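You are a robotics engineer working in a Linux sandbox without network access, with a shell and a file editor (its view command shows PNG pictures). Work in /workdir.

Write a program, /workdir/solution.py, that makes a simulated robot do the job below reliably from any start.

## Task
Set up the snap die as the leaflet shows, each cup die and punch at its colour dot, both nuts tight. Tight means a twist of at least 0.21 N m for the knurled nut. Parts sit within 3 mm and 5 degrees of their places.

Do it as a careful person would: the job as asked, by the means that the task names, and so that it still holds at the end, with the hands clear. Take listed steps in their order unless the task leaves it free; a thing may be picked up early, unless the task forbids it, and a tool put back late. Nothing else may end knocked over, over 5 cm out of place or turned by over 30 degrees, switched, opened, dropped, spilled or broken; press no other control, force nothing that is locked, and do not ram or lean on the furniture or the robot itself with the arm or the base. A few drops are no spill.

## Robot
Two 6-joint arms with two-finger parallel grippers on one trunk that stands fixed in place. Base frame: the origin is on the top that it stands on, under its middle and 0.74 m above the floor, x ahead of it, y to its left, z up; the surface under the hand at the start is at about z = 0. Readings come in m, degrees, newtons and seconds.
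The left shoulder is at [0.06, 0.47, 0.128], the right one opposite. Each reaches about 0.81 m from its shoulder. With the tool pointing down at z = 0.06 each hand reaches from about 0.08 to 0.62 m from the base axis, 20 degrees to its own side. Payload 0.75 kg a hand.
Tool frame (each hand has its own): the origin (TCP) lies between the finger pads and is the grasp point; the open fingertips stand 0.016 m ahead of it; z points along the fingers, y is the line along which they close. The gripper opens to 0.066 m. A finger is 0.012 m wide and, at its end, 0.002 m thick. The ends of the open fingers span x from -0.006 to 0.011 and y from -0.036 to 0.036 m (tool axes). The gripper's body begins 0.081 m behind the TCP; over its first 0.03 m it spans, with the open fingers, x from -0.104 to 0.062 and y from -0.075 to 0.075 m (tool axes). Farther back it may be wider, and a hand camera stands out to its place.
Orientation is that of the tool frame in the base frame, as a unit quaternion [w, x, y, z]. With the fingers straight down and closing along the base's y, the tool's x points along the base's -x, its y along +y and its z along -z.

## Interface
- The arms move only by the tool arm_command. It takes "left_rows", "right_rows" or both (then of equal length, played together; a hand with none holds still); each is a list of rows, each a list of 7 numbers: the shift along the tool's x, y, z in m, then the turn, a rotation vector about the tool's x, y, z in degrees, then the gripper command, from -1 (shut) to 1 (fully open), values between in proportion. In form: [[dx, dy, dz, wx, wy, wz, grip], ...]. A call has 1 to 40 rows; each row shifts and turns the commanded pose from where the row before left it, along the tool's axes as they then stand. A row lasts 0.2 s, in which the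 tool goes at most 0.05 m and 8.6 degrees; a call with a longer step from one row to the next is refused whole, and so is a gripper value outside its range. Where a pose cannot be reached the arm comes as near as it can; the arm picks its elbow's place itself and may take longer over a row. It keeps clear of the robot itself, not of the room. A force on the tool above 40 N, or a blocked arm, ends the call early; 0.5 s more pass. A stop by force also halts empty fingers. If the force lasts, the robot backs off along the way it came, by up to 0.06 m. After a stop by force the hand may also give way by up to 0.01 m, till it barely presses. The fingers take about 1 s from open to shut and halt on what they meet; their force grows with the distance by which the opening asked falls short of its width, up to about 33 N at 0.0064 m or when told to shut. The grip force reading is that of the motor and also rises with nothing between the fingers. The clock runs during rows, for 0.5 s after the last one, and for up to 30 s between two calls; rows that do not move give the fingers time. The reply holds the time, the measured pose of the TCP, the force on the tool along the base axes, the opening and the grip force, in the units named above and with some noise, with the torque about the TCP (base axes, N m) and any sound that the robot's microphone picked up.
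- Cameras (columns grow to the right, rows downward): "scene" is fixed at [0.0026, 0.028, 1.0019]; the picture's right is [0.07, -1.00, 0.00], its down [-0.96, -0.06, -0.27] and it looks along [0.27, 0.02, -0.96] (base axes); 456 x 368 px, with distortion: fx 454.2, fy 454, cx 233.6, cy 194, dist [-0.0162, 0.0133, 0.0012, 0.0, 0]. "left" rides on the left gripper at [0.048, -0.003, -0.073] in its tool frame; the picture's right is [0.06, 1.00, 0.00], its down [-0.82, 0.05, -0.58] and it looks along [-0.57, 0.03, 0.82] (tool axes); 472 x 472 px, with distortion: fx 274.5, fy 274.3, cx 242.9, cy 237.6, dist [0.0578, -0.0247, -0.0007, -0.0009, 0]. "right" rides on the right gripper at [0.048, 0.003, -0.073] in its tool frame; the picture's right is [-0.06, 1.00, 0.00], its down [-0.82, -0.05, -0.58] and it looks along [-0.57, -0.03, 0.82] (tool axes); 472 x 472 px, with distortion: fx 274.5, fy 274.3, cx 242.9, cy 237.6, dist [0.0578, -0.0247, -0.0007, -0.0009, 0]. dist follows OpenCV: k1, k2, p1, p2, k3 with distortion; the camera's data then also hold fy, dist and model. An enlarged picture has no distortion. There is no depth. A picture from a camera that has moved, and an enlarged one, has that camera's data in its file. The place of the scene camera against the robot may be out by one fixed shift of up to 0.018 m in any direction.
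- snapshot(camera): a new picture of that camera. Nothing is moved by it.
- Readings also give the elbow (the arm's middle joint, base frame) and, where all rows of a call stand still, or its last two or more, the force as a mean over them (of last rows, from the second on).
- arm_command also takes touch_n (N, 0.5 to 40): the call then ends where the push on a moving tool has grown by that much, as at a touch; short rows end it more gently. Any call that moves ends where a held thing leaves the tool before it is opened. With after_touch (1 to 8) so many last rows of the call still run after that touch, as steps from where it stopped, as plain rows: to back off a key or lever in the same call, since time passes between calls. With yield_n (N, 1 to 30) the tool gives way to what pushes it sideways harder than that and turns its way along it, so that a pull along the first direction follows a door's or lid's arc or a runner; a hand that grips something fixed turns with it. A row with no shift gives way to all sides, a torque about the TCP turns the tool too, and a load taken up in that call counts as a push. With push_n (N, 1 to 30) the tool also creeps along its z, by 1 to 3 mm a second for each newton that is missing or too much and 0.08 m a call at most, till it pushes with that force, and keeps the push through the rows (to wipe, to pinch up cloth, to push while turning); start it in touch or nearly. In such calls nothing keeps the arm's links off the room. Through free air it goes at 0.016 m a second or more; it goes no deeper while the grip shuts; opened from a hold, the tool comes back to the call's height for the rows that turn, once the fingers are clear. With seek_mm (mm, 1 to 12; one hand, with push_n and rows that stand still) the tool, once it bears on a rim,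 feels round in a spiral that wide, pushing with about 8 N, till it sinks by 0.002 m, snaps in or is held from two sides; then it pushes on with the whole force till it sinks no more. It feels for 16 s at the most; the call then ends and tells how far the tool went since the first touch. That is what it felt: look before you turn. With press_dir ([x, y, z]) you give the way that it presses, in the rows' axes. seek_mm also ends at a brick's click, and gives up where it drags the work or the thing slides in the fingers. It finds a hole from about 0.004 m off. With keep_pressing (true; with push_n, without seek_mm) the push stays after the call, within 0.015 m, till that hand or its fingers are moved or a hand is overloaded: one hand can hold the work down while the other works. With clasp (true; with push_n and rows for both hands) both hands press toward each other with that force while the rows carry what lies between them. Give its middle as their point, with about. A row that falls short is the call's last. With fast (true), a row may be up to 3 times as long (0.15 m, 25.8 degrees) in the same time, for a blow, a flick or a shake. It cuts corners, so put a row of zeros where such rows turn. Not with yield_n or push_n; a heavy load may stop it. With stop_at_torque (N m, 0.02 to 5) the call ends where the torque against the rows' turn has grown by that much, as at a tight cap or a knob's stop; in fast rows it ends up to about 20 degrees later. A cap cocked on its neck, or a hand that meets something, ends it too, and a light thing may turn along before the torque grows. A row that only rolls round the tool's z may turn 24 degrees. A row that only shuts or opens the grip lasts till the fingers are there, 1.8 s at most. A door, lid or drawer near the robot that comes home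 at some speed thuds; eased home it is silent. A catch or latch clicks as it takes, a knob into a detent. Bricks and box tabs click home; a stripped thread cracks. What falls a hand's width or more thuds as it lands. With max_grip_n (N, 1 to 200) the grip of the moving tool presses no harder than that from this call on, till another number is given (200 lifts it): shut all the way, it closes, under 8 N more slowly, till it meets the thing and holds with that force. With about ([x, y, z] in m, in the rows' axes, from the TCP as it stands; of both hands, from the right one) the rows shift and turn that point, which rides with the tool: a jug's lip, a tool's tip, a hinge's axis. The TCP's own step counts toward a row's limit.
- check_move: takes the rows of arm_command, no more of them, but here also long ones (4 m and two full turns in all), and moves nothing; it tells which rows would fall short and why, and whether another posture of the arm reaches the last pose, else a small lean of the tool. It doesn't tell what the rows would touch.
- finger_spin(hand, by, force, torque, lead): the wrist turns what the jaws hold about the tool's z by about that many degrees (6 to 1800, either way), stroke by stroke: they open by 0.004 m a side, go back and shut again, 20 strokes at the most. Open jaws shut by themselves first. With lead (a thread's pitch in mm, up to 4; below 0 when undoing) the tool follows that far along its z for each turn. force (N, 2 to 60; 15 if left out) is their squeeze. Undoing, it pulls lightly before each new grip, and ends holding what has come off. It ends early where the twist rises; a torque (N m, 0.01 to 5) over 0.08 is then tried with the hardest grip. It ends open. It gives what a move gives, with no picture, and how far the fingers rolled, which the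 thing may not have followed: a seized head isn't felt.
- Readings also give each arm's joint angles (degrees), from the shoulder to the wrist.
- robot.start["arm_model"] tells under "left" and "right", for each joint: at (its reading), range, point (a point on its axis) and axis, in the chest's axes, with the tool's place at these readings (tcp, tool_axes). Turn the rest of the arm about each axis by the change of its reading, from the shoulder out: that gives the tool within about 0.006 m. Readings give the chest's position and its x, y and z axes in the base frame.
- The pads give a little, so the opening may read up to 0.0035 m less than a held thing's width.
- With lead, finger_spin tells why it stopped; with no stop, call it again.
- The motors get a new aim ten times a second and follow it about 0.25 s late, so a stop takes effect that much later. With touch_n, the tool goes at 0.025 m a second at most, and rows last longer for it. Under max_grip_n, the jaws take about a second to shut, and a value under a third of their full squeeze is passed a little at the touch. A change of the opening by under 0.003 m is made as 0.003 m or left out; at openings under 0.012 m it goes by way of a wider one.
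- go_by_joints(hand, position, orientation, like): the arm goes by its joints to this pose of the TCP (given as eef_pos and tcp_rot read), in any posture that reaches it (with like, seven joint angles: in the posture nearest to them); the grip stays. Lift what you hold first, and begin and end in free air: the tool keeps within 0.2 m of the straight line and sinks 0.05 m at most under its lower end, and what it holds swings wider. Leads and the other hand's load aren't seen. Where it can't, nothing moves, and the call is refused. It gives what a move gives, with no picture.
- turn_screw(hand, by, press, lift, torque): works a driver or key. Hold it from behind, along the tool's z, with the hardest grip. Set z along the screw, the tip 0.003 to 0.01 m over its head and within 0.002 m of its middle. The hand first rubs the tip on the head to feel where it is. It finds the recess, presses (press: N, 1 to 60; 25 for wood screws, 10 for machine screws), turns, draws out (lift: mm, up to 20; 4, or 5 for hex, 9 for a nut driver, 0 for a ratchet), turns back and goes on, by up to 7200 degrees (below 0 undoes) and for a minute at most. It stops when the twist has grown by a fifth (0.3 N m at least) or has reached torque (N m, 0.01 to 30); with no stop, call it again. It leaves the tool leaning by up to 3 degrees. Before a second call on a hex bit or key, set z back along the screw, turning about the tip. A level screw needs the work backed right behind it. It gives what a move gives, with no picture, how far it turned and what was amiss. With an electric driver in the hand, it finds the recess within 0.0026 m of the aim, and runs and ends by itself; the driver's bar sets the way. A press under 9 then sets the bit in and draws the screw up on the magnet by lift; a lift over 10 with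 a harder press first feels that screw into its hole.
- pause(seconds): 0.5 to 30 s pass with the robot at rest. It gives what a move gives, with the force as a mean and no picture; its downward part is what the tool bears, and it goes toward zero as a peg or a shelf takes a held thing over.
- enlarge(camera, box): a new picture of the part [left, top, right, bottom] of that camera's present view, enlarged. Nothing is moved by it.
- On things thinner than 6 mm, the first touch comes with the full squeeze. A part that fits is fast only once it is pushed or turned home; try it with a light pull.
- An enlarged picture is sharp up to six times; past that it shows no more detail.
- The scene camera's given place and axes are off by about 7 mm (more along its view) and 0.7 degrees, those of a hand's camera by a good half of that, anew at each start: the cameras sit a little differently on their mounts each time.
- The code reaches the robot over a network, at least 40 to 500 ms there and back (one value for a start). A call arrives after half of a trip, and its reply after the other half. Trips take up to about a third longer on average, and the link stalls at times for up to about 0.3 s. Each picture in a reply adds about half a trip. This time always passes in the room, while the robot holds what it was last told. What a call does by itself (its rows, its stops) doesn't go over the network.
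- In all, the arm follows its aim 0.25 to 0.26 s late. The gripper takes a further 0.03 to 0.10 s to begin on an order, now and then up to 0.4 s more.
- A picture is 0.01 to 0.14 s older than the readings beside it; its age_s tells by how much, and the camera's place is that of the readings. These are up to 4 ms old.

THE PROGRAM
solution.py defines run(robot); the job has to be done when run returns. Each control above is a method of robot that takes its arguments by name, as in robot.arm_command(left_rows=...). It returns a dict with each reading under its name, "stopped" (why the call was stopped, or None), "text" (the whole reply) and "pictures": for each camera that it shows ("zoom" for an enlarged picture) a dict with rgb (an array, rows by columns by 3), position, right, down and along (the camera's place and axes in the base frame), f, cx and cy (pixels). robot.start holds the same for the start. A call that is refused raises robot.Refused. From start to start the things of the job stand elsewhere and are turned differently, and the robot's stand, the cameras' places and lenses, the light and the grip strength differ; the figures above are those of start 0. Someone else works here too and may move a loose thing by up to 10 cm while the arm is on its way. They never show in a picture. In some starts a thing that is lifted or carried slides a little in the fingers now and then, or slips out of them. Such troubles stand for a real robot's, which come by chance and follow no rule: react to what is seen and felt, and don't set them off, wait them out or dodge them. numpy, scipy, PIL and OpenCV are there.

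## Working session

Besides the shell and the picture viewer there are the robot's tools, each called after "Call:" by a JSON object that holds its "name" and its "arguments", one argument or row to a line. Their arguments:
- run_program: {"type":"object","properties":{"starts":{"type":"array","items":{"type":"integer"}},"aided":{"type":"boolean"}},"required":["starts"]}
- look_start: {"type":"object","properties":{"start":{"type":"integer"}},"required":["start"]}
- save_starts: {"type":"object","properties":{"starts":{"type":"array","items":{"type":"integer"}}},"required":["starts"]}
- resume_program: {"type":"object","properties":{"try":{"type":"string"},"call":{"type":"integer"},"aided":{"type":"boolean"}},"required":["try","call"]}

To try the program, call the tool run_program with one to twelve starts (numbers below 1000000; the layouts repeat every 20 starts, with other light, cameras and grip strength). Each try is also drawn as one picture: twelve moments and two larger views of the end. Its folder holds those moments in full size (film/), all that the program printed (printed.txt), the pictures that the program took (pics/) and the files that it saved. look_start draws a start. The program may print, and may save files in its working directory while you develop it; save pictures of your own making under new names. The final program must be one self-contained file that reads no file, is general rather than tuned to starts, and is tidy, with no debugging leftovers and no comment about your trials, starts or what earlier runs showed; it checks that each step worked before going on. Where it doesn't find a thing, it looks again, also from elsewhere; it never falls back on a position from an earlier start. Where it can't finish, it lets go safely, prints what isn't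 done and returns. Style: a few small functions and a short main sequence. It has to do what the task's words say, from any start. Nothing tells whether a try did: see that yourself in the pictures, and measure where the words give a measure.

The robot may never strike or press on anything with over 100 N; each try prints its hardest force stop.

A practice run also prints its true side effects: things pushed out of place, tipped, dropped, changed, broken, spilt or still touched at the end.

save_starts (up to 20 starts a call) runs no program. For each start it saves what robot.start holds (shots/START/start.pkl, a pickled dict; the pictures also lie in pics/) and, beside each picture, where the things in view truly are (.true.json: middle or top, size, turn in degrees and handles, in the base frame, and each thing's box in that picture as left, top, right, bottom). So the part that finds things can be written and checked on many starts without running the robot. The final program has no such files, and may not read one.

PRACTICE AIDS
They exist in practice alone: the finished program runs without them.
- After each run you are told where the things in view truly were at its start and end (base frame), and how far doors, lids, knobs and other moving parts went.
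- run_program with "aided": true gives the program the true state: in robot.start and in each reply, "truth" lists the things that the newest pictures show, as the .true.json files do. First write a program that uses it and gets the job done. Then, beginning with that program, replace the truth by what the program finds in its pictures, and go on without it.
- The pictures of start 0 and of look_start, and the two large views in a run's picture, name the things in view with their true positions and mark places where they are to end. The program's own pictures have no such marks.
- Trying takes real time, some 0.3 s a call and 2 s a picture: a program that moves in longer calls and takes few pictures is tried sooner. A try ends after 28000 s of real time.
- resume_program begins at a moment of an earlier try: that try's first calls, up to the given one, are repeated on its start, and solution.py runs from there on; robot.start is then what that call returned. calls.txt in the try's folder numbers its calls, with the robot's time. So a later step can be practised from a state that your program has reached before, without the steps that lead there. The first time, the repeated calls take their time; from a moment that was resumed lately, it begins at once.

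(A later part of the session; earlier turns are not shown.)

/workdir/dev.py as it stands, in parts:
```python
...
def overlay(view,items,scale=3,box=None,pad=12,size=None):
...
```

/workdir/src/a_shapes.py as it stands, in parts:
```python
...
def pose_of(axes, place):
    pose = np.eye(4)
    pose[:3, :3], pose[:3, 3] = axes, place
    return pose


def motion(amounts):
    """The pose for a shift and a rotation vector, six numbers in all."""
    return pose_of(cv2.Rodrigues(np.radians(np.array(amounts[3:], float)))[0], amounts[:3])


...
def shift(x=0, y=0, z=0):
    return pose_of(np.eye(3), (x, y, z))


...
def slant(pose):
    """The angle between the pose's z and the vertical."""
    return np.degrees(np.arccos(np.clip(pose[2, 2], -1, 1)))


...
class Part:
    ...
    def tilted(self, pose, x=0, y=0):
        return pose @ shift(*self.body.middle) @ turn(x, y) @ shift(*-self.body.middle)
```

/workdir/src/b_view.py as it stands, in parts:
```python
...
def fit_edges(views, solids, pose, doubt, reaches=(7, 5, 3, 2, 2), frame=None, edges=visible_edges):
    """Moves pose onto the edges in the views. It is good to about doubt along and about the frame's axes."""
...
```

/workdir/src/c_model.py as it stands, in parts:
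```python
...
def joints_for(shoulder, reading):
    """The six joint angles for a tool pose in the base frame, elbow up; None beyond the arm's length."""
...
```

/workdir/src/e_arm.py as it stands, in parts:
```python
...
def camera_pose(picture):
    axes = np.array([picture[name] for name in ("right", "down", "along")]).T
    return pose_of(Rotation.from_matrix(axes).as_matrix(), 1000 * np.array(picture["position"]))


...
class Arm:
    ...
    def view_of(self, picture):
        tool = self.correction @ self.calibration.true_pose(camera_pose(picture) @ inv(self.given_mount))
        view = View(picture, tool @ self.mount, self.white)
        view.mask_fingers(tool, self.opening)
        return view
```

```bash
cd /workdir && cat dev.py build.py replay.py sh.py; ls runs; nproc; free -g
```

```text
# ---- development helpers
import pickle, time, traceback
np.set_printoptions(precision=1, suppress=True, linewidth=200)
DEV = dict(calls=[], t=0, truth=None, shots=0, log=[])
def note(*a, quiet=False):
    f = lambda x: '%.2f' % x if isinstance(x, (float, np.floating)) else '[' + ' '.join('%.1f' % v for v in x) + ']' if isinstance(x, np.ndarray) else str(x)
    line = '%d/%.0f ' % (len(DEV['calls']), DEV['t']) + ' '.join(map(f, a))
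    if DEV.get('replay'): print(line)
    else: open('log.txt', 'a').write(line + '\n')
def other_text(r):
    return ' / '.join(l for l in r['text'].split('\n') if not l.startswith(('left_', 'right_', 'time_s', 'chest', 'left joints', 'right joints')))
class Watch:
    def __init__(s, robot): s.robot = robot; s.start = robot.start; s.Refused = robot.Refused; DEV['start'] = robot.start; s.keep(robot.start)
    def keep(s, r):
        DEV['t'] = r.get('time_s', DEV['t'])
        T = r.get('truth'); T = (T['things'] if isinstance(T, dict) else T) or []
        if T and r.get('pictures'):
            DEV['truth'] = T
            for t in T:
                if t['name'] == 'die bolster' and 'B' not in DEV: DEV['B'] = np.array(t['centre']) * [1000, 1000, 0]
    def __getattr__(s, name):
        def call(**k):
            r = getattr(s.robot, name)(**k); s.keep(r)
            c = dict(r); c['pictures'] = {n: dict(p, rgb=cv2.imencode('.jpg', p['rgb'], [1, 97, cv2.IMWRITE_JPEG_SAMPLING_FACTOR, cv2.IMWRITE_JPEG_SAMPLING_FACTOR_444])[1]) for n, p in r.get('pictures', {}).items()}
            DEV['calls'].append((name, k, c))
            if name == 'arm_command' and (other_text(r) or r['stopped']) and 'seek_mm' not in k and 'touch_n' not in k: note('  >>', r['stopped'], other_text(r)[:300])
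            if len(DEV['calls']) % 100 == 0: finish()
            return r
        return call
def watch(robot): return Watch(robot)
def finish():
    if not DEV.get('replay'): pickle.dump((DEV['start'], DEV['calls']), open('calls.pkl', 'wb'))
NM = {'cup die': 'cup die', 'punch': 'snap punch', 'nut': 'knurled nut', 'spring': 'die spring', 'edge guide': 'edge guide', 'punch plate': 'punch plate'}
HT = {'cup die': 25, 'punch': 50, 'spring': 45, 'nut': 14, 'edge guide': 14, 'punch plate': 16}
def truth_error(bench, part, pose):
    c = apply(pose, (0, 0, HT[part.kind] / 2)); T = [t for t in DEV['truth'] or [] if t['name'] == NM[part.kind]]
    if not T or 'B' not in DEV: return 'at(%.0f %.0f %.0f) t%.0f' % (*c, slant(pose))
    t = min(T, key=lambda t: norm(np.array(t['centre']) * 1000 - DEV['B'] - c))
    return 'E(%.1f %.1f %.1f) t%.0f:%d' % (*(c - np.array(t['centre']) * 1000 + DEV['B']), slant(pose), t['tilt'])
def truth_held(bench, arm): return truth_error(bench, arm.held, arm.pose() @ arm.grasp)
def shot(view, part, pose, tag):
    solids = getattr(part, 'solids', part); n = len(DEV['calls'])
    if not len(visible_edges(view, solids, pose)[0]): im = cv2.resize(np.uint8(view.rgb[::-1, ::-1, ::-1]), (400, 400))
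    else: im = overlay(view, [(solids, pose)], 3, pad=25, size=400)
    cv2.putText(im, f'{n} {tag}', (3, 16), 0, .6, (0, 0, 255), 2)
    cv2.imwrite(DEV.get('replay', '') + f's{n:04d}_{tag}.jpg', im)
def overlay(view,items,scale=3,box=None,pad=12,size=None):
    im=cv2.resize(np.uint8(view.rgb[...,::-1]),None,fx=scale,fy=scale,interpolation=cv2.INTER_CUBIC); U=[]
    for k,(solids,pose) in enumerate(items):
        P,_=visible_edges(view,solids,pose)
        if not len(P): continue
        u=view.pixels(apply(pose,P)); U.append(u)
        for p in u: cv2.circle(im,tuple(np.int32(((p+.5)*scale-.5)*16)),14,[(255,0,255),(255,255,0),(0,0,255)][k%3],-1,cv2.LINE_AA,4)
    if box is None and U:
        U=np.vstack(U); c=(U.min(0)+U.max(0))/2; r=(U.max(0)-U.min(0)).max()/2+pad; box=[*(c-r),*(c+r)]
    if box is not None:
        x0,y0,x1,y1=np.int32(np.array(box)*scale); b=400*scale
        im=cv2.copyMakeBorder(im,b,b,b,b,cv2.BORDER_CONSTANT)[y0+b:y1+b,x0+b:x1+b]
    im=im[::-1,::-1].copy()
    return cv2.resize(im,(size,size),interpolation=cv2.INTER_AREA) if size else im
# build.py dev|final [python lines for dev]
import sys,glob,re
s=''.join(open(f).read() for f in sorted(glob.glob('/workdir/src/*.py')))
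if sys.argv[1]=='final': s=''.join(l for l in s.splitlines(True) if not l.rstrip().endswith('#D'))
else: s+=open('/workdir/dev.py').read()+'\n'.join(sys.argv[2:])+'\n'
open('/workdir/solution.py','w').write(s); compile(s,'solution.py','exec')
# replay.py runfolder [ncalls] [python lines]: feeds recorded replies to the current sources
import sys,glob,pickle,os,cv2
G={}
s=''.join(open(f).read() for f in sorted(glob.glob('/workdir/src/*.py')))+open('/workdir/dev.py').read()
open('/workdir/v/replay_src.py','w').write(s); exec(compile(s,'/workdir/v/replay_src.py','exec'),G)
start,calls=pickle.load(open(sys.argv[1]+'/calls.pkl','rb')); N=int(sys.argv[2]) if len(sys.argv)>2 else len(calls)
os.system('rm -rf /workdir/v/r; mkdir -p /workdir/v/r'); G['DEV']['replay']='/workdir/v/r/'; exec('\n'.join(sys.argv[3:]),G)
class End(BaseException): pass
class R:
    Refused=type('Refused',(Exception,),{}); start=start; i=0
    def __getattr__(s,name):
        def call(**k):
            if s.i>=min(N,len(calls)): raise End()
            n,_,r=calls[s.i]
            if n!=name: print('diverged at',s.i,n,name); raise End()
            s.i+=1; return dict(r,pictures={c:dict(p,rgb=cv2.imdecode(p['rgb'],1)) for c,p in r['pictures'].items()})
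        return call
try: G['run'](R())
except End: pass
# sh.py folder regex [cols] [size] : montage of dev shots
import sys,glob,re,cv2,numpy as np
F=[f for d in sys.argv[1].split(',') for f in sorted(glob.glob(d+'/s0*.jpg')+glob.glob(d+'/s1*.jpg')) if re.search(sys.argv[2],f.split('/')[-1])]; c=int(sys.argv[3]) if len(sys.argv)>3 else 6; z=int(sys.argv[4]) if len(sys.argv)>4 else 300
I=[cv2.resize(cv2.imread(f),(z,z),interpolation=cv2.INTER_AREA) for f in F]
while len(I)%c: I.append(I[0]*0)
cv2.imwrite('/workdir/v/a.png',np.vstack([np.hstack(I[i:i+c]) for i in range(0,len(I),c)])); print(len(F))
002_start1
003_start5
004_start5
005_start5
007_start0
007_start2
007_start3
007_start5
008_start5
009_start0
009_start11
009_start14
009_start15
009_start18
009_start2
009_start21
009_start3
009_start4
009_start6
009_start8
009_start9
010_start0
010_start5
011_start5
2
               total        used        free      shared  buff/cache   available
Mem:               3           0           3           0           0           3
Swap:              0           0           0
```

View /workdir/start0/pics/000_scene.png

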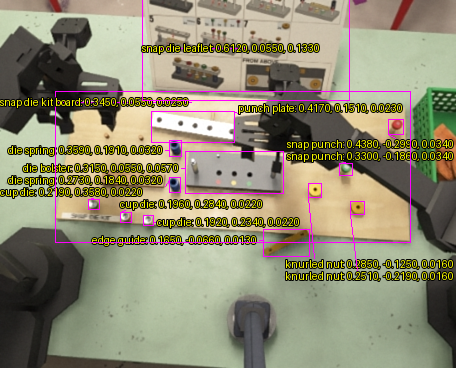

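```bash
cd /workdir && ls runs/011_start5 | head -30; cat runs/011_start5/log.txt | cut -c1-170 | head -150
```

```text
calls.pkl
calls.txt
film
film.png
log.txt
pics
printed.txt
s0041_inspect.jpg
s0045_track.jpg
s0053_die.jpg
s0053_inhand.jpg
s0055_die.jpg
s0055_inhand.jpg
s0057_die.jpg
s0057_inhand.jpg
s0059_die.jpg
s0059_inhand.jpg
s0061_die.jpg
s0061_inhand.jpg
s0063_die.jpg
s0063_inhand.jpg
s0069_die.jpg
s0069_seated.jpg
s0071_inspect.jpg
s0075_track.jpg
s0083_die.jpg
s0083_inhand.jpg
s0085_die.jpg
s0085_inhand.jpg
s0087_die.jpg
3/6 learn left 0.70 207.48 [-0.1 -46.6 -1.3 0.4 -0.8 -1.7]
5/10 learn left 0.69 207.63 [2.1 2.1 -2.5 1.3 -0.7 -1.1]
7/14 learn left 0.71 210.59 [-1.4 -0.9 1.3 -0.3 -0.1 -0.1]
9/18 learn left 0.77 167.83 [1.0 -1.7 1.3 0.7 -0.5 0.2]
9/18 learn left 0.70 214.99 [3.3 1.7 -0.5 0.0 0.2 -0.2]
9/18 learn left 0.69 205.32 [0.7 -4.3 -0.5 -0.2 0.1 -0.0]
9/18 learn left 0.71 210.11 [1.3 -0.7 1.3 -0.3 -0.3 -0.1]
9/18 learn left 0.77 168.57 [-0.1 0.8 1.5 0.1 -0.7 0.2]
11/22 learn left 0.71 120.73 [-1.2 -2.1 1.2 -0.1 0.8 0.2]
13/27 learn left 0.87 86.01 [0.9 -1.2 2.1 0.1 -0.8 0.1]
15/30 learn left 0.87 66.11 [0.0 -1.3 -1.2 -0.1 0.7 0.0]
17/34 learn left 0.73 17.00 [0.9 -4.2 0.3 -2.3 0.0 0.2]
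19/36 learn left 0 0 [0.0 0.0 0.0 0.0 0.0 0.0]
22/43 learn right 0.74 231.10 [-11.2 -34.2 15.8 3.1 1.5 0.3]
24/47 learn right 0.68 203.61 [8.8 -0.7 2.3 0.9 1.1 -0.1]
26/50 learn right 0.73 214.04 [0.3 -3.9 0.2 -0.5 -0.2 -0.2]
28/55 learn right 0.75 150.91 [-2.7 1.1 1.6 0.1 0.2 -0.0]
28/55 learn right 0.73 232.01 [1.3 2.8 -12.1 0.1 -0.2 -0.0]
28/55 learn right 0.69 209.48 [-3.2 0.8 5.1 0.5 -0.2 -0.0]
28/55 learn right 0.74 216.62 [0.1 3.4 0.3 0.3 -0.4 0.1]
28/55 learn right 0.72 143.76 [-0.2 0.7 1.0 0.4 -0.3 0.1]
30/59 learn right 0.73 125.92 [-1.1 0.7 1.3 -0.0 0.8 0.0]
32/63 learn right 0.80 111.57 [-0.9 -1.2 1.2 -0.4 -0.0 -0.2]
34/67 learn right 0.93 46.71 [-2.5 -0.4 0.0 -0.3 0.6 -0.1]
36/70 learn right 0.79 12.75 [-0.8 -4.6 1.2 -2.2 -0.4 0.1]
38/73 learn right 0 0 [0.0 0.0 0.0 0.0 0.0 0.0]
38/73 find punch plate 0.89 E(0.8 1.1 -0.3) t4:4
38/73 find edge guide 0.97 E(-0.3 -0.2 -1.3) t91:0
38/73 find spring 0.77 E(-0.4 -0.6 0.4) t1:0
38/73 find spring 0.68 E(-0.3 0.4 1.2) t1:0
38/73 find red punch 0.92 E(0.9 -0.3 -1.7) t1:0
38/73 find yellow punch 0.81 E(-0.0 -0.6 -0.4) t1:0
38/73 find green punch 0.68 E(1.8 1.4 -2.4) t0:0
38/73 find nut 0.77 E(1.1 -0.4 -1.3) t3:0
38/73 find nut 0.75 E(1.1 1.9 -0.3) t1:0
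38/73 find red cup die 0.73 E(0.7 0.0 -2.8) t2:0
38/73 find yellow cup die 0.73 E(-0.1 0.0 -0.1) t4:0
38/73 find green cup die 0.39 E(0.1 1.8 -3.0) t6:0
38/73 == red cup die [-34.1 305.1 24.2]
41/110 inspect 0.86 0.80 E(-0.3 -1.1 -2.5) t3:0
41/110 move left True 0.25 [-34.9 303.6 39.4] [-0.1 -0.0 -1.0 39.4] [-7.5 32.7 51.0]
45/115 track 0.88 E(-0.4 0.0 -1.0) t0:0
48/120 grasp [0.4 1.1 0.4 -0.1 -0.3 -0.1]
50/123 lifted 18.20 [6.4 0.0 30.0]
53/130 inhand 0.79 21.72 [0.7 0.0 -0.8 0.2 -0.5 -0.0]
53/130 die 0.62 54.21 [-0.1 -0.1 -0.7 -0.1 0.1 -0.0]
53/130 lineup [-2.1 -0.1 -0.7 0.4 0.3 0.1] E(0.0 -0.8 -0.8) t1:1
55/132 inhand 0.80 21.98 [0.1 0.0 -0.3 0.2 -0.2 -0.0]
55/132 die 0.56 45.51 [0.2 0.1 -0.2 -0.1 0.4 0.0]
55/132 lineup [-0.3 0.8 -0.1 0.4 -0.8 -0.0] E(0.5 -0.7 -0.4) t1:1
57/134 inhand 0.78 21.28 [0.1 0.0 -0.2 0.1 -0.2 -0.0]
57/134 die 0.62 55.24 [-0.0 -0.1 -0.5 -0.2 0.1 0.1]
57/134 lineup [1.4 0.3 1.5 0.1 0.2 0.1] E(0.5 -0.3 -1.0) t0:1
59/137 inhand 0.76 20.66 [0.1 -0.0 -0.0 0.2 0.2 -0.0]
59/137 die 0.60 50.11 [-0.1 -0.3 -0.2 -0.1 0.4 -0.0]
59/137 lineup [-0.8 -0.6 -1.5 -0.3 -0.3 -0.0] E(-0.1 -0.5 -0.0) t0:1
61/139 inhand 0.69 18.40 [-0.1 0.0 0.2 0.1 -0.1 -0.0]
61/139 die 0.59 46.24 [0.0 -0.3 -0.0 -0.1 0.5 0.1]
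61/139 lineup [-0.5 -1.5 4.5 -0.3 -0.3 -0.1] E(0.6 -0.5 -1.0) t0:1
63/141 inhand 0.73 20.05 [0.1 -0.0 -0.2 0.0 -0.2 -0.0]
63/141 die 0.64 58.38 [-0.3 -0.2 -0.6 -0.2 0.1 0.0]
63/141 lineup [0.8 0.3 2.1 0.0 0.1 0.4] E(0.2 -0.3 -0.6) t0:1
64/143 lower 15 stopped in row 4 (left hand): the force on the tool changed by as much as was asked; the commanded pose now lies on the row's line, as far along as the to
69/148 die 0.64 156.89 [-0.3 -0.3 -0.6 -0.1 0.1 0.0]
69/148 seated 0.78 0.81 [0.3 -0.9 -2.1 -0.8 -0.0 0.0] E(0.0 0.0 -0.5) t0:0
69/148 == yellow cup die [-100.3 173.8 26.9]
71/152 inspect 0.80 0.74 E(-0.7 -1.2 -1.9) t1:0
71/152 move left True 0.40 [-100.6 173.6 40.3] [-0.3 -0.0 -1.0 40.3] [-8.1 0.2 52.2]
75/158 track 0.77 E(-0.8 -0.3 -1.1) t0:0
78/163 grasp [1.1 0.7 -0.4 0.1 -0.1 0.1]
80/166 lifted 18.50 [9.4 0.0 31.2]
83/172 inhand 0.77 24.17 [-0.3 -0.1 0.6 0.4 -0.3 -0.1]
83/172 die 0.74 77.78 [-0.2 -0.2 -0.8 -0.2 0.0 -0.1]
83/172 lineup [-2.0 1.0 0.6 0.2 0.1 0.2] E(1.0 -2.0 -2.1) t0:1
85/174 inhand 0.78 19.85 [1.0 -0.1 -3.0 0.2 -1.3 -0.1]
85/174 die 0.66 66.10 [-0.2 -0.4 -0.5 -0.2 0.1 -0.0]
85/174 lineup [0.3 -2.9 3.6 1.1 0.1 0.2] E(-0.3 0.1 -0.1) t1:1
87/177 inhand 0.80 25.13 [-0.1 0.1 0.2 0.1 0.3 -0.0]
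87/177 die 0.71 74.72 [-0.1 -0.3 -0.6 -0.2 0.0 -0.1]
87/177 lineup [-0.2 1.1 -5.2 0.3 -0.3 -0.1] E(0.3 -0.1 -0.3) t0:2
89/179 inhand 0.83 26.43 [0.0 -0.0 -0.1 0.1 0.0 -0.0]
89/179 die 0.68 71.51 [-0.3 -0.3 -0.6 -0.1 0.1 -0.1]
89/179 lineup [0.1 -0.1 -0.2 -0.2 0.1 -0.1] E(-0.1 0.0 -0.3) t0:2
90/181 lower 15 None [-9.7 0.6 20.6] [0.7 -1.3 0.8]
95/186 die 0.67 143.15 [-0.3 -0.6 -0.5 -0.1 0.0 0.0]
95/186 seated 0.78 0.82 [0.0 -1.1 -0.5 -1.6 0.2 0.0] E(0.0 0.0 -0.5) t0:0
110/213 find green cup die 0.57 E(0.1 1.8 -3.2) t6:0
110/213 == green cup die [-33.5 359.7 23.8]
112/219 inspect 0.67 0.61 E(1.2 0.7 -3.2) t5:0
112/219 move left True 0.78 [-33.8 358.8 40.5] [-0.3 -0.0 -1.0 40.5] [-8.1 -33.8 52.2]
116/227 track 0.86 E(-1.1 1.4 -0.8) t0:0
119/232 grasp [0.8 0.4 0.1 0.3 -0.1 -0.1]
121/236 lifted 18.00 [7.3 0.0 31.3]
124/243 inhand 0.43 8.90 [-2.4 0.0 -0.1 -0.3 -1.8 0.1]
124/243 die 0.77 74.48 [-0.2 -0.3 -0.7 -0.1 0.1 0.0]
124/243 lineup [-4.3 4.3 -7.0 1.9 1.4 0.2] E(1.0 -1.9 9.4) t2:1
125/245   >> stopped in row 3 (left hand): the held thing left the tool; the commanded pose is now the measured one stopped in row 3 (left hand): the held thing left the 
127/248 == green cup die [-2.6 -28.6 61.6]
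130/255 inspect 0.41 0.00 E(-22.2 -20.6 -11.7) t1:0
132/260 inspect 0.38 0.00 E(-12.7 -44.1 -11.8) t1:0
134/264 inspect 0.17 0.00 E(-15.4 -28.9 -12.0) t0:0
149/290 find green cup die 0.66 E(5.7 -10.8 0.1) t99:90
149/290 == green cup die [87.2 -68.1 18.3]
151/302 inspect 0.75 0.69 E(-1.3 -0.7 1.8) t89:90
151/302 move right True 3.46 [85.5 -73.3 35.6] [-0.7 -0.2 -0.7 35.6] [2.4 -35.8 47.9]
155/318 track 0.34 E(-0.2 -0.1 -0.4) t89:90
159/325 grasp [-0.3 -0.9 -0.2 -0.3 0.1 -0.3]
161/328 lifted 18.20 [-6.1 0.7 26.8]
164/336 inhand 0.74 13.52 [-0.1 -0.2 -1.3 0.1 10.6 0.1]
164/336 die 0.73 86.65 [0.4 0.1 -0.1 -0.0 0.1 0.0]
164/336 lineup [4.7 -1.2 -1.0 -1.7 -10.5 -0.2] E(0.6 0.9 0.3) t11:1
166/339 inhand 0.95 20.70 [1.0 -0.5 0.3 -0.1 -10.9 -0.1]
166/339 die 0.74 85.87 [0.3 0.1 -0.2 0.1 0.0 -0.0]
166/339 lineup [3.1 -2.1 2.6 1.6 9.3 -0.1] E(-0.1 0.5 0.7) t9:10
168/341 inhand 0.91 24.58 [-0.6 -0.1 1.6 -0.1 -5.1 -0.1]
168/341 die 0.69 101.17 [0.5 0.1 0.1 0.0 0.0 -0.0]
168/341 lineup [-6.5 3.0 -2.6 0.6 6.5 0.2] E(0.1 0.2 -1.0) t7:2
170/343 inhand 0.93 20.74 [-2.3 -0.1 3.5 -0.0 -1.3 -0.1]
170/343 die 0.77 94.40 [0.6 -0.1 0.0 0.0 0.1 0.1]
170/343 lineup [2.4 1.6 5.7 0.6 0.6 -0.4] E(-1.6 0.5 -5.2) t1:5
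172/345 inhand 0.92 24.52 [0.2 -0.0 -0.2 -0.0 0.2 -0.0]
172/345 die 0.74 90.61 [0.4 -0.1 -0.2 0.0 0.1 0.1]
172/345 lineup [0.9 0.4 0.8 0.2 -0.4 -0.1] E(-1.8 0.6 -5.3) t0:6
174/348 inhand 0.92 24.44 [-0.1 0.0 0.1 -0.1 -0.1 -0.1]
174/348 die 0.74 95.14 [0.5 -0.1 -0.3 -0.0 0.2 0.1]
174/348 lineup [-0.9 -0.9 2.8 -0.2 0.3 -0.0] E(-1.1 -0.1 -5.3) t0:6
175/350 lower 15 None [-3.5 -32.0 25.4] [0.1 -0.7 6.6]
180/355 die 0.69 89.82 [0.5 0.1 -0.3 0.1 0.1 0.1]
180/355 seated 0.19 0.05 [0.0 -0.0 -2.5 0.2 -0.8 0.0] E(5.0 1.0 -5.5) t0:40
180/355 NOT SEATED
180/355 == edge guide [-160.3 -92.2 5.7]
182/366 inspect 1.09 1.03 E(-0.0 -0.7 -0.8) t91:0
182/366 move right False 10.97 [-159.6 -82.3 16.9] [0.7 0.0 -0.7 16.9] [-104.9 4.1 75.6]
186/378 track 1.05 E(-0.4 -0.7 -0.7) t93:0
190/385 grasp [0.2 -0.2 -0.2 0.1 0.3 0.4]
192/388 lifted 13.50 [0.2 7.4 15.3]
194/394 inhand 0.81 33.34 [-0.0 -0.3 -1.0 0.1 -0.0 -0.5]
196/397 inhand 0.87 53.32 [0.2 0.1 -0.0 -1.0 -0.4 -1.0]
198/400 lower 5.96 None [-94.6 5.9 61.9] [-0.6 2.4 0.1]
200/403 == edge guide [-99.5 0.9 61.9]
202/417 inspect 1.15 1.09 E(0.0 -0.6 1.2) t90:90
202/417 move right False 5.68 [-107.6 -6.2 71.4] [0.7 0.0 -0.7 71.4] [-86.4 -135.0 31.2]
205/427 track 0.37 E(-0.1 0.3 -0.5) t90:90
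208/432 grasp [0.4 -0.1 0.2 0.1 -0.1 -0.2]
210/435 lifted 13.50 [5.8 -0.0 20.2]
212/443 inhand 0.58 17.44 [-2.1 0.6 -1.9 -0.2 -0.0 -0.2]
214/445 inhand 0.52 17.94 [-0.0 -0.0 -0.2 -0.1 -0.1 0.1]
216/448 lower 5.57 stopped in row 3 (right hand): the force on the tool changed by as much as was asked; the commanded pose now lies on the row's line, as far along as th
218/451 == edge guide [-79.8 -134.3 18.9]
220/454 inspect 0.63 0.44 E(4.1 -0.7 -5.6) t90:90
```

```bash
cd /workdir && cat > u1.py <<'EOF'
import sys,glob,pickle,os,cv2,numpy as np
G={}
s=''.join(open(f).read() for f in sorted(glob.glob('/workdir/src/*.py')))+open('/workdir/dev.py').read()
exec(compile(s,'src','exec'),G); globals().update(G)
start,calls=pickle.load(open('runs/011_start5/calls.pkl','rb'))
for i in (181,185,193,195):
    n,k,r=calls[i]; print(n,list(r['pictures']))
ims=[]
for i in (181,185,193,195):
    p=calls[i][2]['pictures']['right']; im=cv2.imdecode(p['rgb'],1)[::-1,::-1,::-1]; ims.append(cv2.resize(im,None,fx=1.3,fy=1.3,interpolation=cv2.INTER_CUBIC))
cv2.imwrite('v/a.png',np.vstack([np.hstack(ims[:2]),np.hstack(ims[2:])]))
EOF
python u1.py; cat t4.py | head -60; cat t8.py
```

```text
snapshot ['right']
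snapshot ['right']
snapshot ['right']
snapshot ['right']
from t1 import *
exec(open('src/d_find.py').read()); exec(open('dv.py').read())
DS=pickle.load(open('ds.pkl','rb')); TR=pickle.load(open('truth.pkl','rb'))
NM={'cup die':'cup die','punch':'snap punch','nut':'knurled nut','spring':'die spring','edge guide':'edge guide','punch plate':'punch plate'}
def views_of(s):
    V=[dsview(d) for d in DS[s]]
    for W in(V[:8],V[8:]):
        P=np.array([[x,y,31] for x in(10,15,35) for y in(-60,-20,0,20,60)],float)
        G=np.array([np.median(sample(v.rgb,v.pixels(P)[None])[0][v.shows(P)],0) for v in W[:4]]); g=np.median(G/G.mean(1,keepdims=True),0)
        for v in W:
            v.white=np.float32(g)
            for so,p in SURROUNDINGS+[(BOLSTER+HOLDERS,np.eye(4))]: v.cover(so,p)
    return V
def true_of(s,kind):
    T=TR[s%20]; B=[np.array(t['centre'])*1000 for t in T if t['name']=='die bolster'][0]; B[2]=0
    return [(np.array(t['centre'])*1000-B,t['tilt'],t['yaw']) for t in T if t['name']==NM[kind]]
if __name__=='__main__':
  for s in map(int,sys.argv[1:]):
    V=views_of(s); t0=time.time(); line=[]
    for k,c in [('punch plate','dark'),('edge guide','yellow'),('spring','blue'),('spring','blue')]+[('punch',c) for c in('red','yellow','green')]+[('nut','yellow')]*2+[('cup die',c) for c in('red','yellow','green')]:
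        p=Part(k,c); S=sightings(V,p); err=lambda x:min((norm((p.middle(x.pose)-t[0])[:2]),t[1]) for t in true_of(s,k))
        if not S: line.append(k[-5:]+' NONE'); continue
        x=S[0]; bad=[y.score for y in S if err(y)[0]>25]; e,t=err(x); sl=slant(x.pose)
        line.append('%s %d/%d%s%s'%(k[-3:],x.score*100,100*max(bad+[0]),' E%.0f'%e if e>4 else '',' T%d:%d'%(sl,t) if abs(sl-t)>7 else ''))
        if x.score>.3:
            for v in V: v.cover(p.solids,x.pose,2,30)
    print(s,*line,'%.0fs'%(time.time()-t0),sep='|')
from t1 import *
np.set_printoptions(precision=2,suppress=True,linewidth=200)
def series(run,h):
    start,calls=pickle.load(open(run+'/calls.pkl','rb')); sh=np.array([60,470*(1 if h=='left' else -1),128.]); C=rd(start,h); out=[]; given=inv(rd(start,h))@cam(start['pictures'][h])
    for i,(n,k,r) in enumerate(calls):
        if n=='snapshot' and k['camera']==h and out: out[-1]['pic']=joints_for(sh,cam(r['pictures'][h])@inv(given))
        if n!='arm_command' or h+'_rows' not in k: continue
        Q=[joints_for(sh,C)]
        for row in k[h+'_rows']: C=C@motion(np.r_[np.array(row[:3])*1000,row[3:6]]); Q.append(joints_for(sh,C))
        M=rd(r,h); out.append(dict(i=i+1,Q=Q,C=C,M=M,q=joints_for(sh,M),stop=r['stopped'],sh=sh,t=r['time_s']))
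        if r['stopped']: break
    return out
if __name__=='__main__':
    S=series('runs/011_start5','left')
    for e in S:
        Q=np.array(e['Q']); d=np.diff(Q,axis=0); last=[]
        for j in range(6):
            s=0
            for x in d[::-1,j]:
                if s*x<-1e-4: break
                s+=x
            last.append(s)
        print(e['i'],'last',np.array(last).round(1),'err',Q[-1]-e['q'],'xyz',(e['M']-e['C'])[:3,3].round(1),'creep',(e['pic']-e['q']) if 'pic' in e else '')
```

View /workdir/v/a.png

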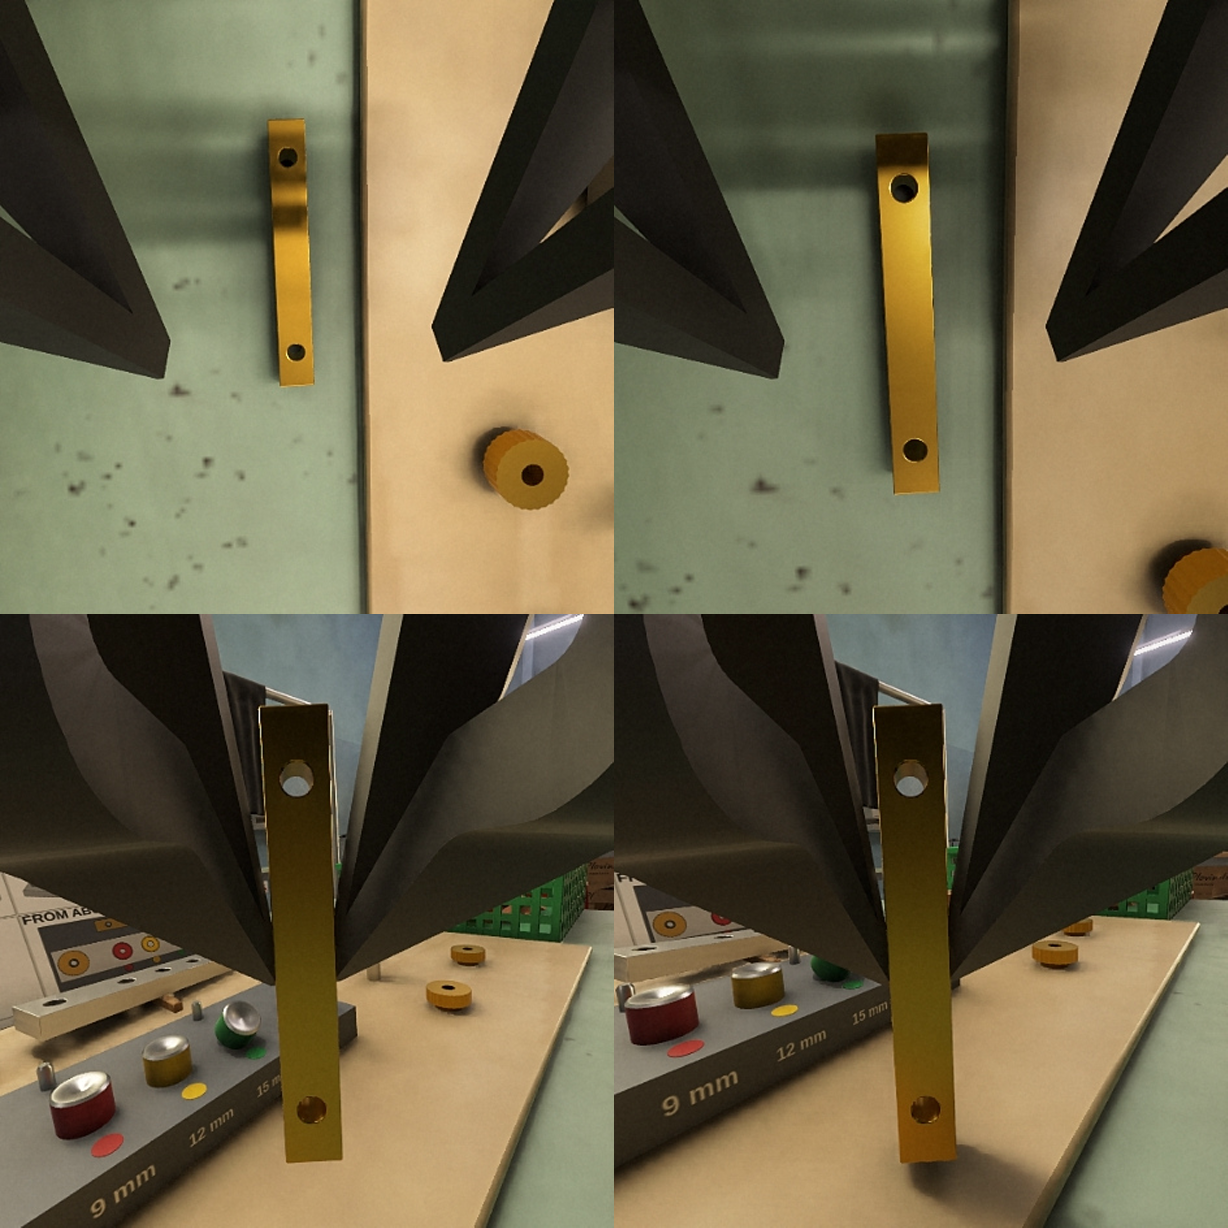

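```bash
cd /workdir && cat > rp.py <<'EOF'
# import rp; rp.load(run, ncalls) -> replays and exposes everything in rp.G
import sys,glob,pickle,os,cv2
def source(extra=''):
    G={}
    s=''.join(open(f).read() for f in sorted(glob.glob('/workdir/src/*.py')))+open('/workdir/dev.py').read()+extra
    open('/workdir/v/replay_src.py','w').write(s); exec(compile(s,'/workdir/v/replay_src.py','exec'),G); return G
class End(BaseException): pass
def decode(r): return dict(r,pictures={c:dict(p,rgb=cv2.imdecode(p['rgb'],1)) for c,p in r['pictures'].items()})
def load(run,N,quiet=True):
    G=source(); st,calls=pickle.load(open(run+'/calls.pkl','rb'))
    os.system('rm -rf /workdir/v/r; mkdir -p /workdir/v/r'); G['DEV']['replay']='/workdir/v/r/'
    if quiet: G['note']=lambda *a,**k:None
    class R:
        Refused=type('Refused',(Exception,),{}); start=st; i=0
        def __getattr__(s,name):
            def call(**k):
                if s.i>=min(N,len(calls)): raise End()
                n,_,r=calls[s.i]
                if n!=name: print('diverged at',s.i,n,name); raise End()
                s.i+=1; return decode(r)
            return call
    try: G['run'](R())
    except End: pass
    G['calls']=calls; G['bench']=G['DEV']['bench']; return G
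EOF
cat > u2.py <<'EOF'
import rp
G=rp.load('runs/011_start5',38+2); globals().update(G)
arm=bench.arms[1]; part=[p for p in bench.loose if p.kind=='edge guide'][0]
v=arm.view_of(rp.decode(calls[181][2])['pictures']['right'])
pose=part.tilted(part.pose,y=-90)
ims=[]
for t in (0,90):
    f=fit_edges([v],part.solids,part.tilted(pose,y=t),np.full(6,5),(8,6,4,3,2,2),pose@shift(*part.body.middle)); print(t,f.share,f.merit,slant(f.pose))
    ims.append(overlay(v,[(part.solids,f.pose)],3,size=700))
cv2.imwrite('v/a.png',np.hstack(ims))
EOF
time python u2.py
```

```text
0 0.7428819051261858 48.71700956388045 2.428191201760847
90 0.8430076387428516 59.730840261713645 91.24435338859334
real	1m5.406s
user	1m5.849s
sys	0m0.412s
```

View /workdir/v/a.png

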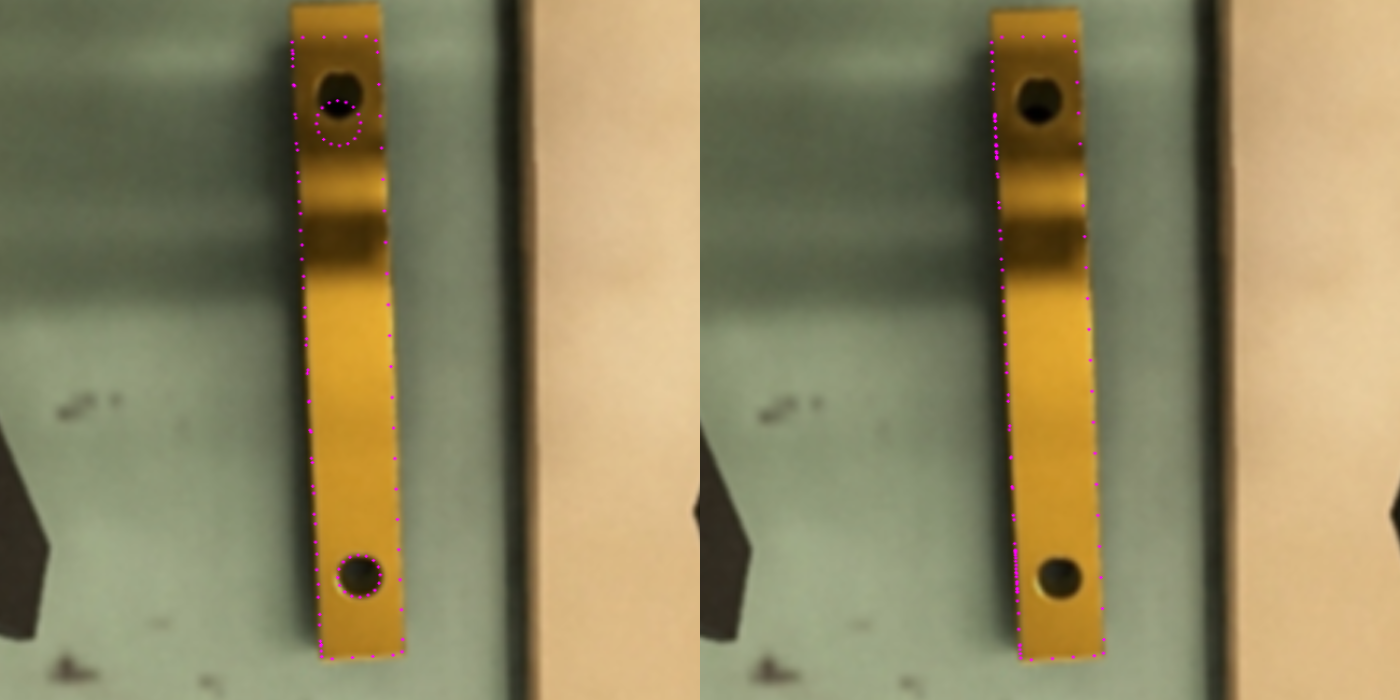

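```bash
cd /workdir && cat > u3.py <<'EOF'
import rp,numpy as np
G=rp.source(); globals().update(G)
np.set_printoptions(precision=2,suppress=True,linewidth=220)
def rd(r,h): return pose_of(Rotation.from_quat(np.roll(r[h+'_tcp_rot'],-1)).as_matrix(),1000*np.array(r[h+'_eef_pos']))
def series(run,h):
    start,calls=pickle.load(open(run+'/calls.pkl','rb')); sh=np.array([60,470*(1 if h=='left' else -1),128.]); C=rd(start,h); out=[]; given=inv(rd(start,h))@camera_pose(start['pictures'][h])
    for i,(n,k,r) in enumerate(calls):
        if n=='snapshot' and k['camera']==h and out: out[-1]['pic']=joints_for(sh,camera_pose(r['pictures'][h])@inv(given)); out[-1]['tp']=r.get('time_s')
        if n!='arm_command' or h+'_rows' not in k: continue
        Q=[joints_for(sh,C)]
        for row in k[h+'_rows']: C=C@motion(np.r_[np.array(row[:3])*1000,row[3:6]]); Q.append(joints_for(sh,C))
        M=rd(r,h); out.append(dict(i=i+1,Q=Q,C=C,M=M,q=joints_for(sh,M),stop=r['stopped'],sh=sh,t=r['time_s']))
        if r['stopped']: break
    return out
if __name__=='__main__':
  for h in ('left','right'):
    S=series('runs/011_start5',h)
    for e in S[:24 if h=='left' else 16]:
        Q=np.array(e['Q']); d=np.diff(Q,axis=0); last=[]
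        for j in range(6):
            s=0
            for x in d[::-1,j]:
                if s*x<-1e-4: break
                s+=x
            last.append(s)
        print(e['i'],'q',e['q'].round().astype(int),'last',np.array(last).round(1),'err',Q[-1]-e['q'],'creep',(e['pic']-e['q']) if 'pic' in e else '', e['t'],e.get('tp'))
EOF
python u3.py
```

```text
2 q [-58   7  85   0  87  -4] last [ -8.8   3.6  15.9   0.1 -20.1  46.1] err [ 0.11  0.64  0.37 -0.32 -0.26  0.45] creep [ 0.06  0.21 -0.24  0.08  0.06  0.12] 6.1 None
4 q [-55  35  52   0  93  76] last [  3.9  27.6 -33.5  -0.4   6.7  79.4] err [ 0.15  0.2  -0.06 -0.17 -0.11  0.15] creep [-0.14  0.61 -1.04  0.19  0.29 -0.13] 10.3 None
6 q [-60  26  72  -3  75  23] last [ -5.5 -11.   19.5  -2.6 -18.2 -53.7] err [-0.21 -1.57 -0.05 -0.3   0.11 -0.48] creep [ 0.03  0.45 -0.77  0.14  0.37 -0.02] 13.9 None
8 q [-57  38  45  -6 101 -47] last [  2.8  14.2 -26.6  -4.   26.1 -69.5] err [ 0.25  0.34 -0.18 -0.52  0.06 -0.3 ] creep [ 0.03  0.21 -0.39 -0.    0.28 -0.01] 18.1 None
10 q [-68  19  71 -12  97 -68] last [-11.2 -20.7  26.3  -5.8  -4.9 -21.1] err [-0.03 -1.64  0.65 -0.5  -0.51 -0.08] creep [-0.   -0.    0.04 -0.02 -0.03  0.01] 22.2 None
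12 q [-73   2 100   8  92  27] last [ -4.8 -16.8  28.8  20.4  -5.   95.9] err [-0.09 -1.1   0.23 -0.06 -0.11  0.42] creep [ 0.04  0.41 -0.46  0.24  0.14  0.08] 26.8 None
14 q [-37  14  83   6  96  25] last [ 35.7  13.1 -16.6  -1.3   4.7  -3.2] err [-0.02  0.37 -0.08  0.08 -0.09 -0.32] creep [-0.03  0.31 -0.45  0.15  0.15 -0.03] 30.1 None
16 q [-46   2 100  -6  85 -43] last [ -8.6 -12.8  17.6 -12.2 -11.1 -68.1] err [-0.03 -1.12  0.43 -0.23 -0.04 -0.3 ] creep [-0.01  0.09 -0.12  0.01  0.11 -0.06] 33.8 None
18 q [-45 -13 116 -12  83 -60] last [  1.4 -14.8  15.7  -6.5  -2.1 -17.2] err [-0.03 -0.73  0.22 -0.05  0.05 -0.49] creep [ 0.02 -0.06  0.05 -0.04  0.01  0.04] 36.4 None
20 q [-41 -26 120   1  85 -11] last [  3.2 -12.7   4.   13.6   2.6  50.4] err [ 0.01 -0.51  0.23  0.23  0.37  0.15] creep  39.8 None
40 q [-35 -10 130  -7  57  52] last [ -0.   17.    9.6  -8.5 -29.2  62.2] err [-0.09  0.87  0.37  0.09 -0.48 -0.22] creep [-0.09  0.32 -0.3   0.17 -0.1  -0.16] 109.6 None
42 q [-41  -4 128  -6  52  45] last [-6.5  5.7 -2.8  1.9 -4.4 -7.3] err [-0.55  0.64 -0.3   0.58 -0.39 -0.84] creep  111.8 None
43 q [-41  -3 127  -4  50  44] last [-0.7  1.6  1.3 -1.7 -2.9 -1.7] err [-0.17  0.7   0.3  -0.23 -0.21 -0.02] creep  113.6 None
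44 q [-41  -3 128  -5  50  45] last [-0.7  1.6  1.3 -1.7 -2.9 -1.6] err [-0.26  0.45  0.47 -0.12 -0.17 -0.39] creep [-0.08  0.29 -0.34  0.09  0.09 -0.11] 115.3 None
46 q [-41  -2 129  -6  48  46] last [-0.7  1.7  1.3 -1.8 -3.  -1.6] err [-0.39  0.58  0.49  0.14 -0.42 -0.69] creep  117.3 None
47 q [-41  -2 129  -6  48  45] last [-0.7  1.7  1.3 -1.8 -3.  -1.6] err [-0.31  0.85  0.18  0.2  -0.05 -0.68] creep  119.2 None
48 q [-41   0 130  -6  46  45] last [ 0.1  2.1  0.8 -0.3 -2.6  0.5] err [-0.14  0.6   0.44  0.25 -0.31 -0.45] creep  120.5 None
49 q [-41   0 130  -6  45  45] last [0. 0. 0. 0. 0. 0.] err [-0.08  0.53  0.33  0.1  -0.12 -0.31] creep  121.8 None
50 q [-41  -2 128  -5  51  45] last [ 0.  -3.8 -2.6  0.7  6.3 -1.1] err [ 0.01 -1.11 -0.45  0.19  0.48 -0.63] creep  123.3 None
51 q [-62  36  63   1  73   9] last [-21.3   1.4  12.8  -0.1 -14.1   0.4] err [-0.13  0.11  0.72 -0.15 -0.54  0.07] creep  128.0 None
52 q [-63  37  66   0  70   9] last [-0.7  1.3  3.  -1.5 -3.1 -2. ] err [-0.12  0.24  0.61 -0.52 -0.46 -0.03] creep [ 0.01  0.34 -0.64  0.19  0.36 -0.13] 129.9 None
54 q [-63  37  65   0  70   9] last [-0.7  0.7  1.5 -1.5 -2.2 -2. ] err [-0.22  0.09  0.76 -0.24 -0.41 -0.19] creep [ 0.04  0.42 -0.75  0.09  0.38 -0.06] 132.2 None
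56 q [-63  37  66   1  70   9] last [-0.7  0.7  1.5 -1.5 -2.2 -2. ] err [-0.06 -0.03  0.7  -0.46 -0.38 -0.14] creep [ 0.02  0.46 -0.85 -0.01  0.53 -0.12] 134.5 None
58 q [-63  38  65   1  71   9] last [-0.7  0.7  1.5 -1.5 -2.2 -2. ] err [-0.1  -0.1   1.08 -0.47 -0.81  0.03] creep [ 0.03  0.34 -0.61  0.18  0.29 -0.06] 136.7 None
1 q [ 31 -32 124   1  87   1] last [-20.8 -49.2  58.2  -0.   -9.7 -50.7] err [ 0.51  0.19  0.12 -0.52 -0.05  0.44] creep  3.0 None
21 q [58  7 86  0 86  4] last [ 27.3  39.8 -38.8  -0.3  -0.6   2.2] err [ 0.07  0.68 -0.59 -0.1   0.12 -0.1 ] creep [-0.15  0.06 -0.07  0.06  0.02 -0.15] 42.7 None
23 q [ 49  17  78   1  84 -82] last [ -9.8   9.6  -8.6   1.8  -2.8 -85.3] err [-0.23  0.78 -0.73  0.24  0.01 -0.35] creep [-0.06  0.17 -0.3  -0.07  0.13 -0.11] 46.9 None
25 q [ 52   9  93   8  68 -30] last [  3.3  -9.3  16.    7.  -15.8  51.7] err [-0.   -1.08  0.25  0.24 -0.08  0.26] creep [-0.1   0.15 -0.21  0.03  0.11 -0.12] 50.5 None
27 q [50 19 75  9 90 39] last [ -2.5  11.5 -18.3   1.   22.3  69.3] err [-0.14  0.56 -0.27  0.04 -0.14  0.2 ] creep [-0.01  0.02 -0.06 -0.01  0.04 -0.13] 54.7 None
29 q [62  1 94 16 90 61] last [ 12.8 -19.1  19.7   6.7  -0.4  22.9] err [ 0.16 -0.8   0.18  0.31  0.01  0.51] creep [ 0.06 -0.07  0.03 -0.06  0.02  0.04] 58.7 None
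31 q [ 67 -15 118  -4  88 -31] last [  5.1 -16.2  23.8 -20.8  -1.9 -93.7] err [ 0.11 -0.57  0.47 -0.14 -0.04 -0.33] creep [-0.16  0.01 -0.01 -0.07 -0.02 -0.15] 63.3 None
33 q [ 25   3  98  -5  89 -35] last [-42.   19.5 -20.9  -0.8   1.5  -3. ] err [ 0.24  0.8  -0.64 -0.59  0.31  0.3 ] creep [-0.06  0.01 -0.05 -0.03  0.05 -0.06] 66.6 None
35 q [ 33 -10 113   8  84  32] last [  7.6 -14.3  16.3  13.3  -5.6  66.5] err [ 0.27 -0.62  0.25 -0.2  -0.08  0.26] creep [ 0.04 -0.03  0.03  0.03 -0.04  0.01] 70.3 None
37 q [ 27 -25 127  14  86  45] last [ -5.7 -14.7  13.1   5.9   2.6  13.7] err [ 0.13 -0.3   0.19 -0.44  0.28  0.51] creep [ 0.11 -0.06 -0.02  0.    0.03  0.11] 72.9 None
39 q [ 17 -37 128   3  88 -13] last [-10.  -12.1   1.1 -11.4   1.5 -58.3] err [ 0.61 -0.09  0.04 -0.63  0.34  0.48] creep  106.3 None
129 q [ 55  16  87   3  75 -24] last [ -0.   52.8   1.1   0.7 -13.8 -11.4] err [ 0.41  0.08  0.5   0.17 -0.55 -0.11] creep [-0.03  0.04 -0.1  -0.15  0.02 -0.07] 255.3 None
131 q [62 21 78  1 78 83] last [  7.1   6.3   1.2  -1.5  -1.5 107.2] err [ 0.37  0.38  0.26  0.13 -0.17  0.21] creep [ 0.03 -0.01  0.04  0.06 -0.06 -0.04] 260.0 None
133 q [57 23 81  2 73 29] last [ 0.   1.9  4.4 -0.  -6.1  0.1] err [ 0.05  0.21  0.29  0.16 -0.15 -0.12] creep [-0.04  0.03 -0.04 -0.03 -0.02 -0.09] 263.5 None
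135 q [57 23 81  2 73 28] last [0. 0. 0. 0. 0. 0.] err [ 0.12  0.18  0.23  0.08 -0.15 -0.03] creep  265.1 None
136 q [62  2 94 16 90 61] last [  5.1 -22.8  18.   14.2  17.3  33.3] err [ 0.3  -1.29  0.1   0.26  0.43  0.15] creep [ 0.09 -0.07  0.03 -0.04  0.02 -0.05] 267.8 None
```

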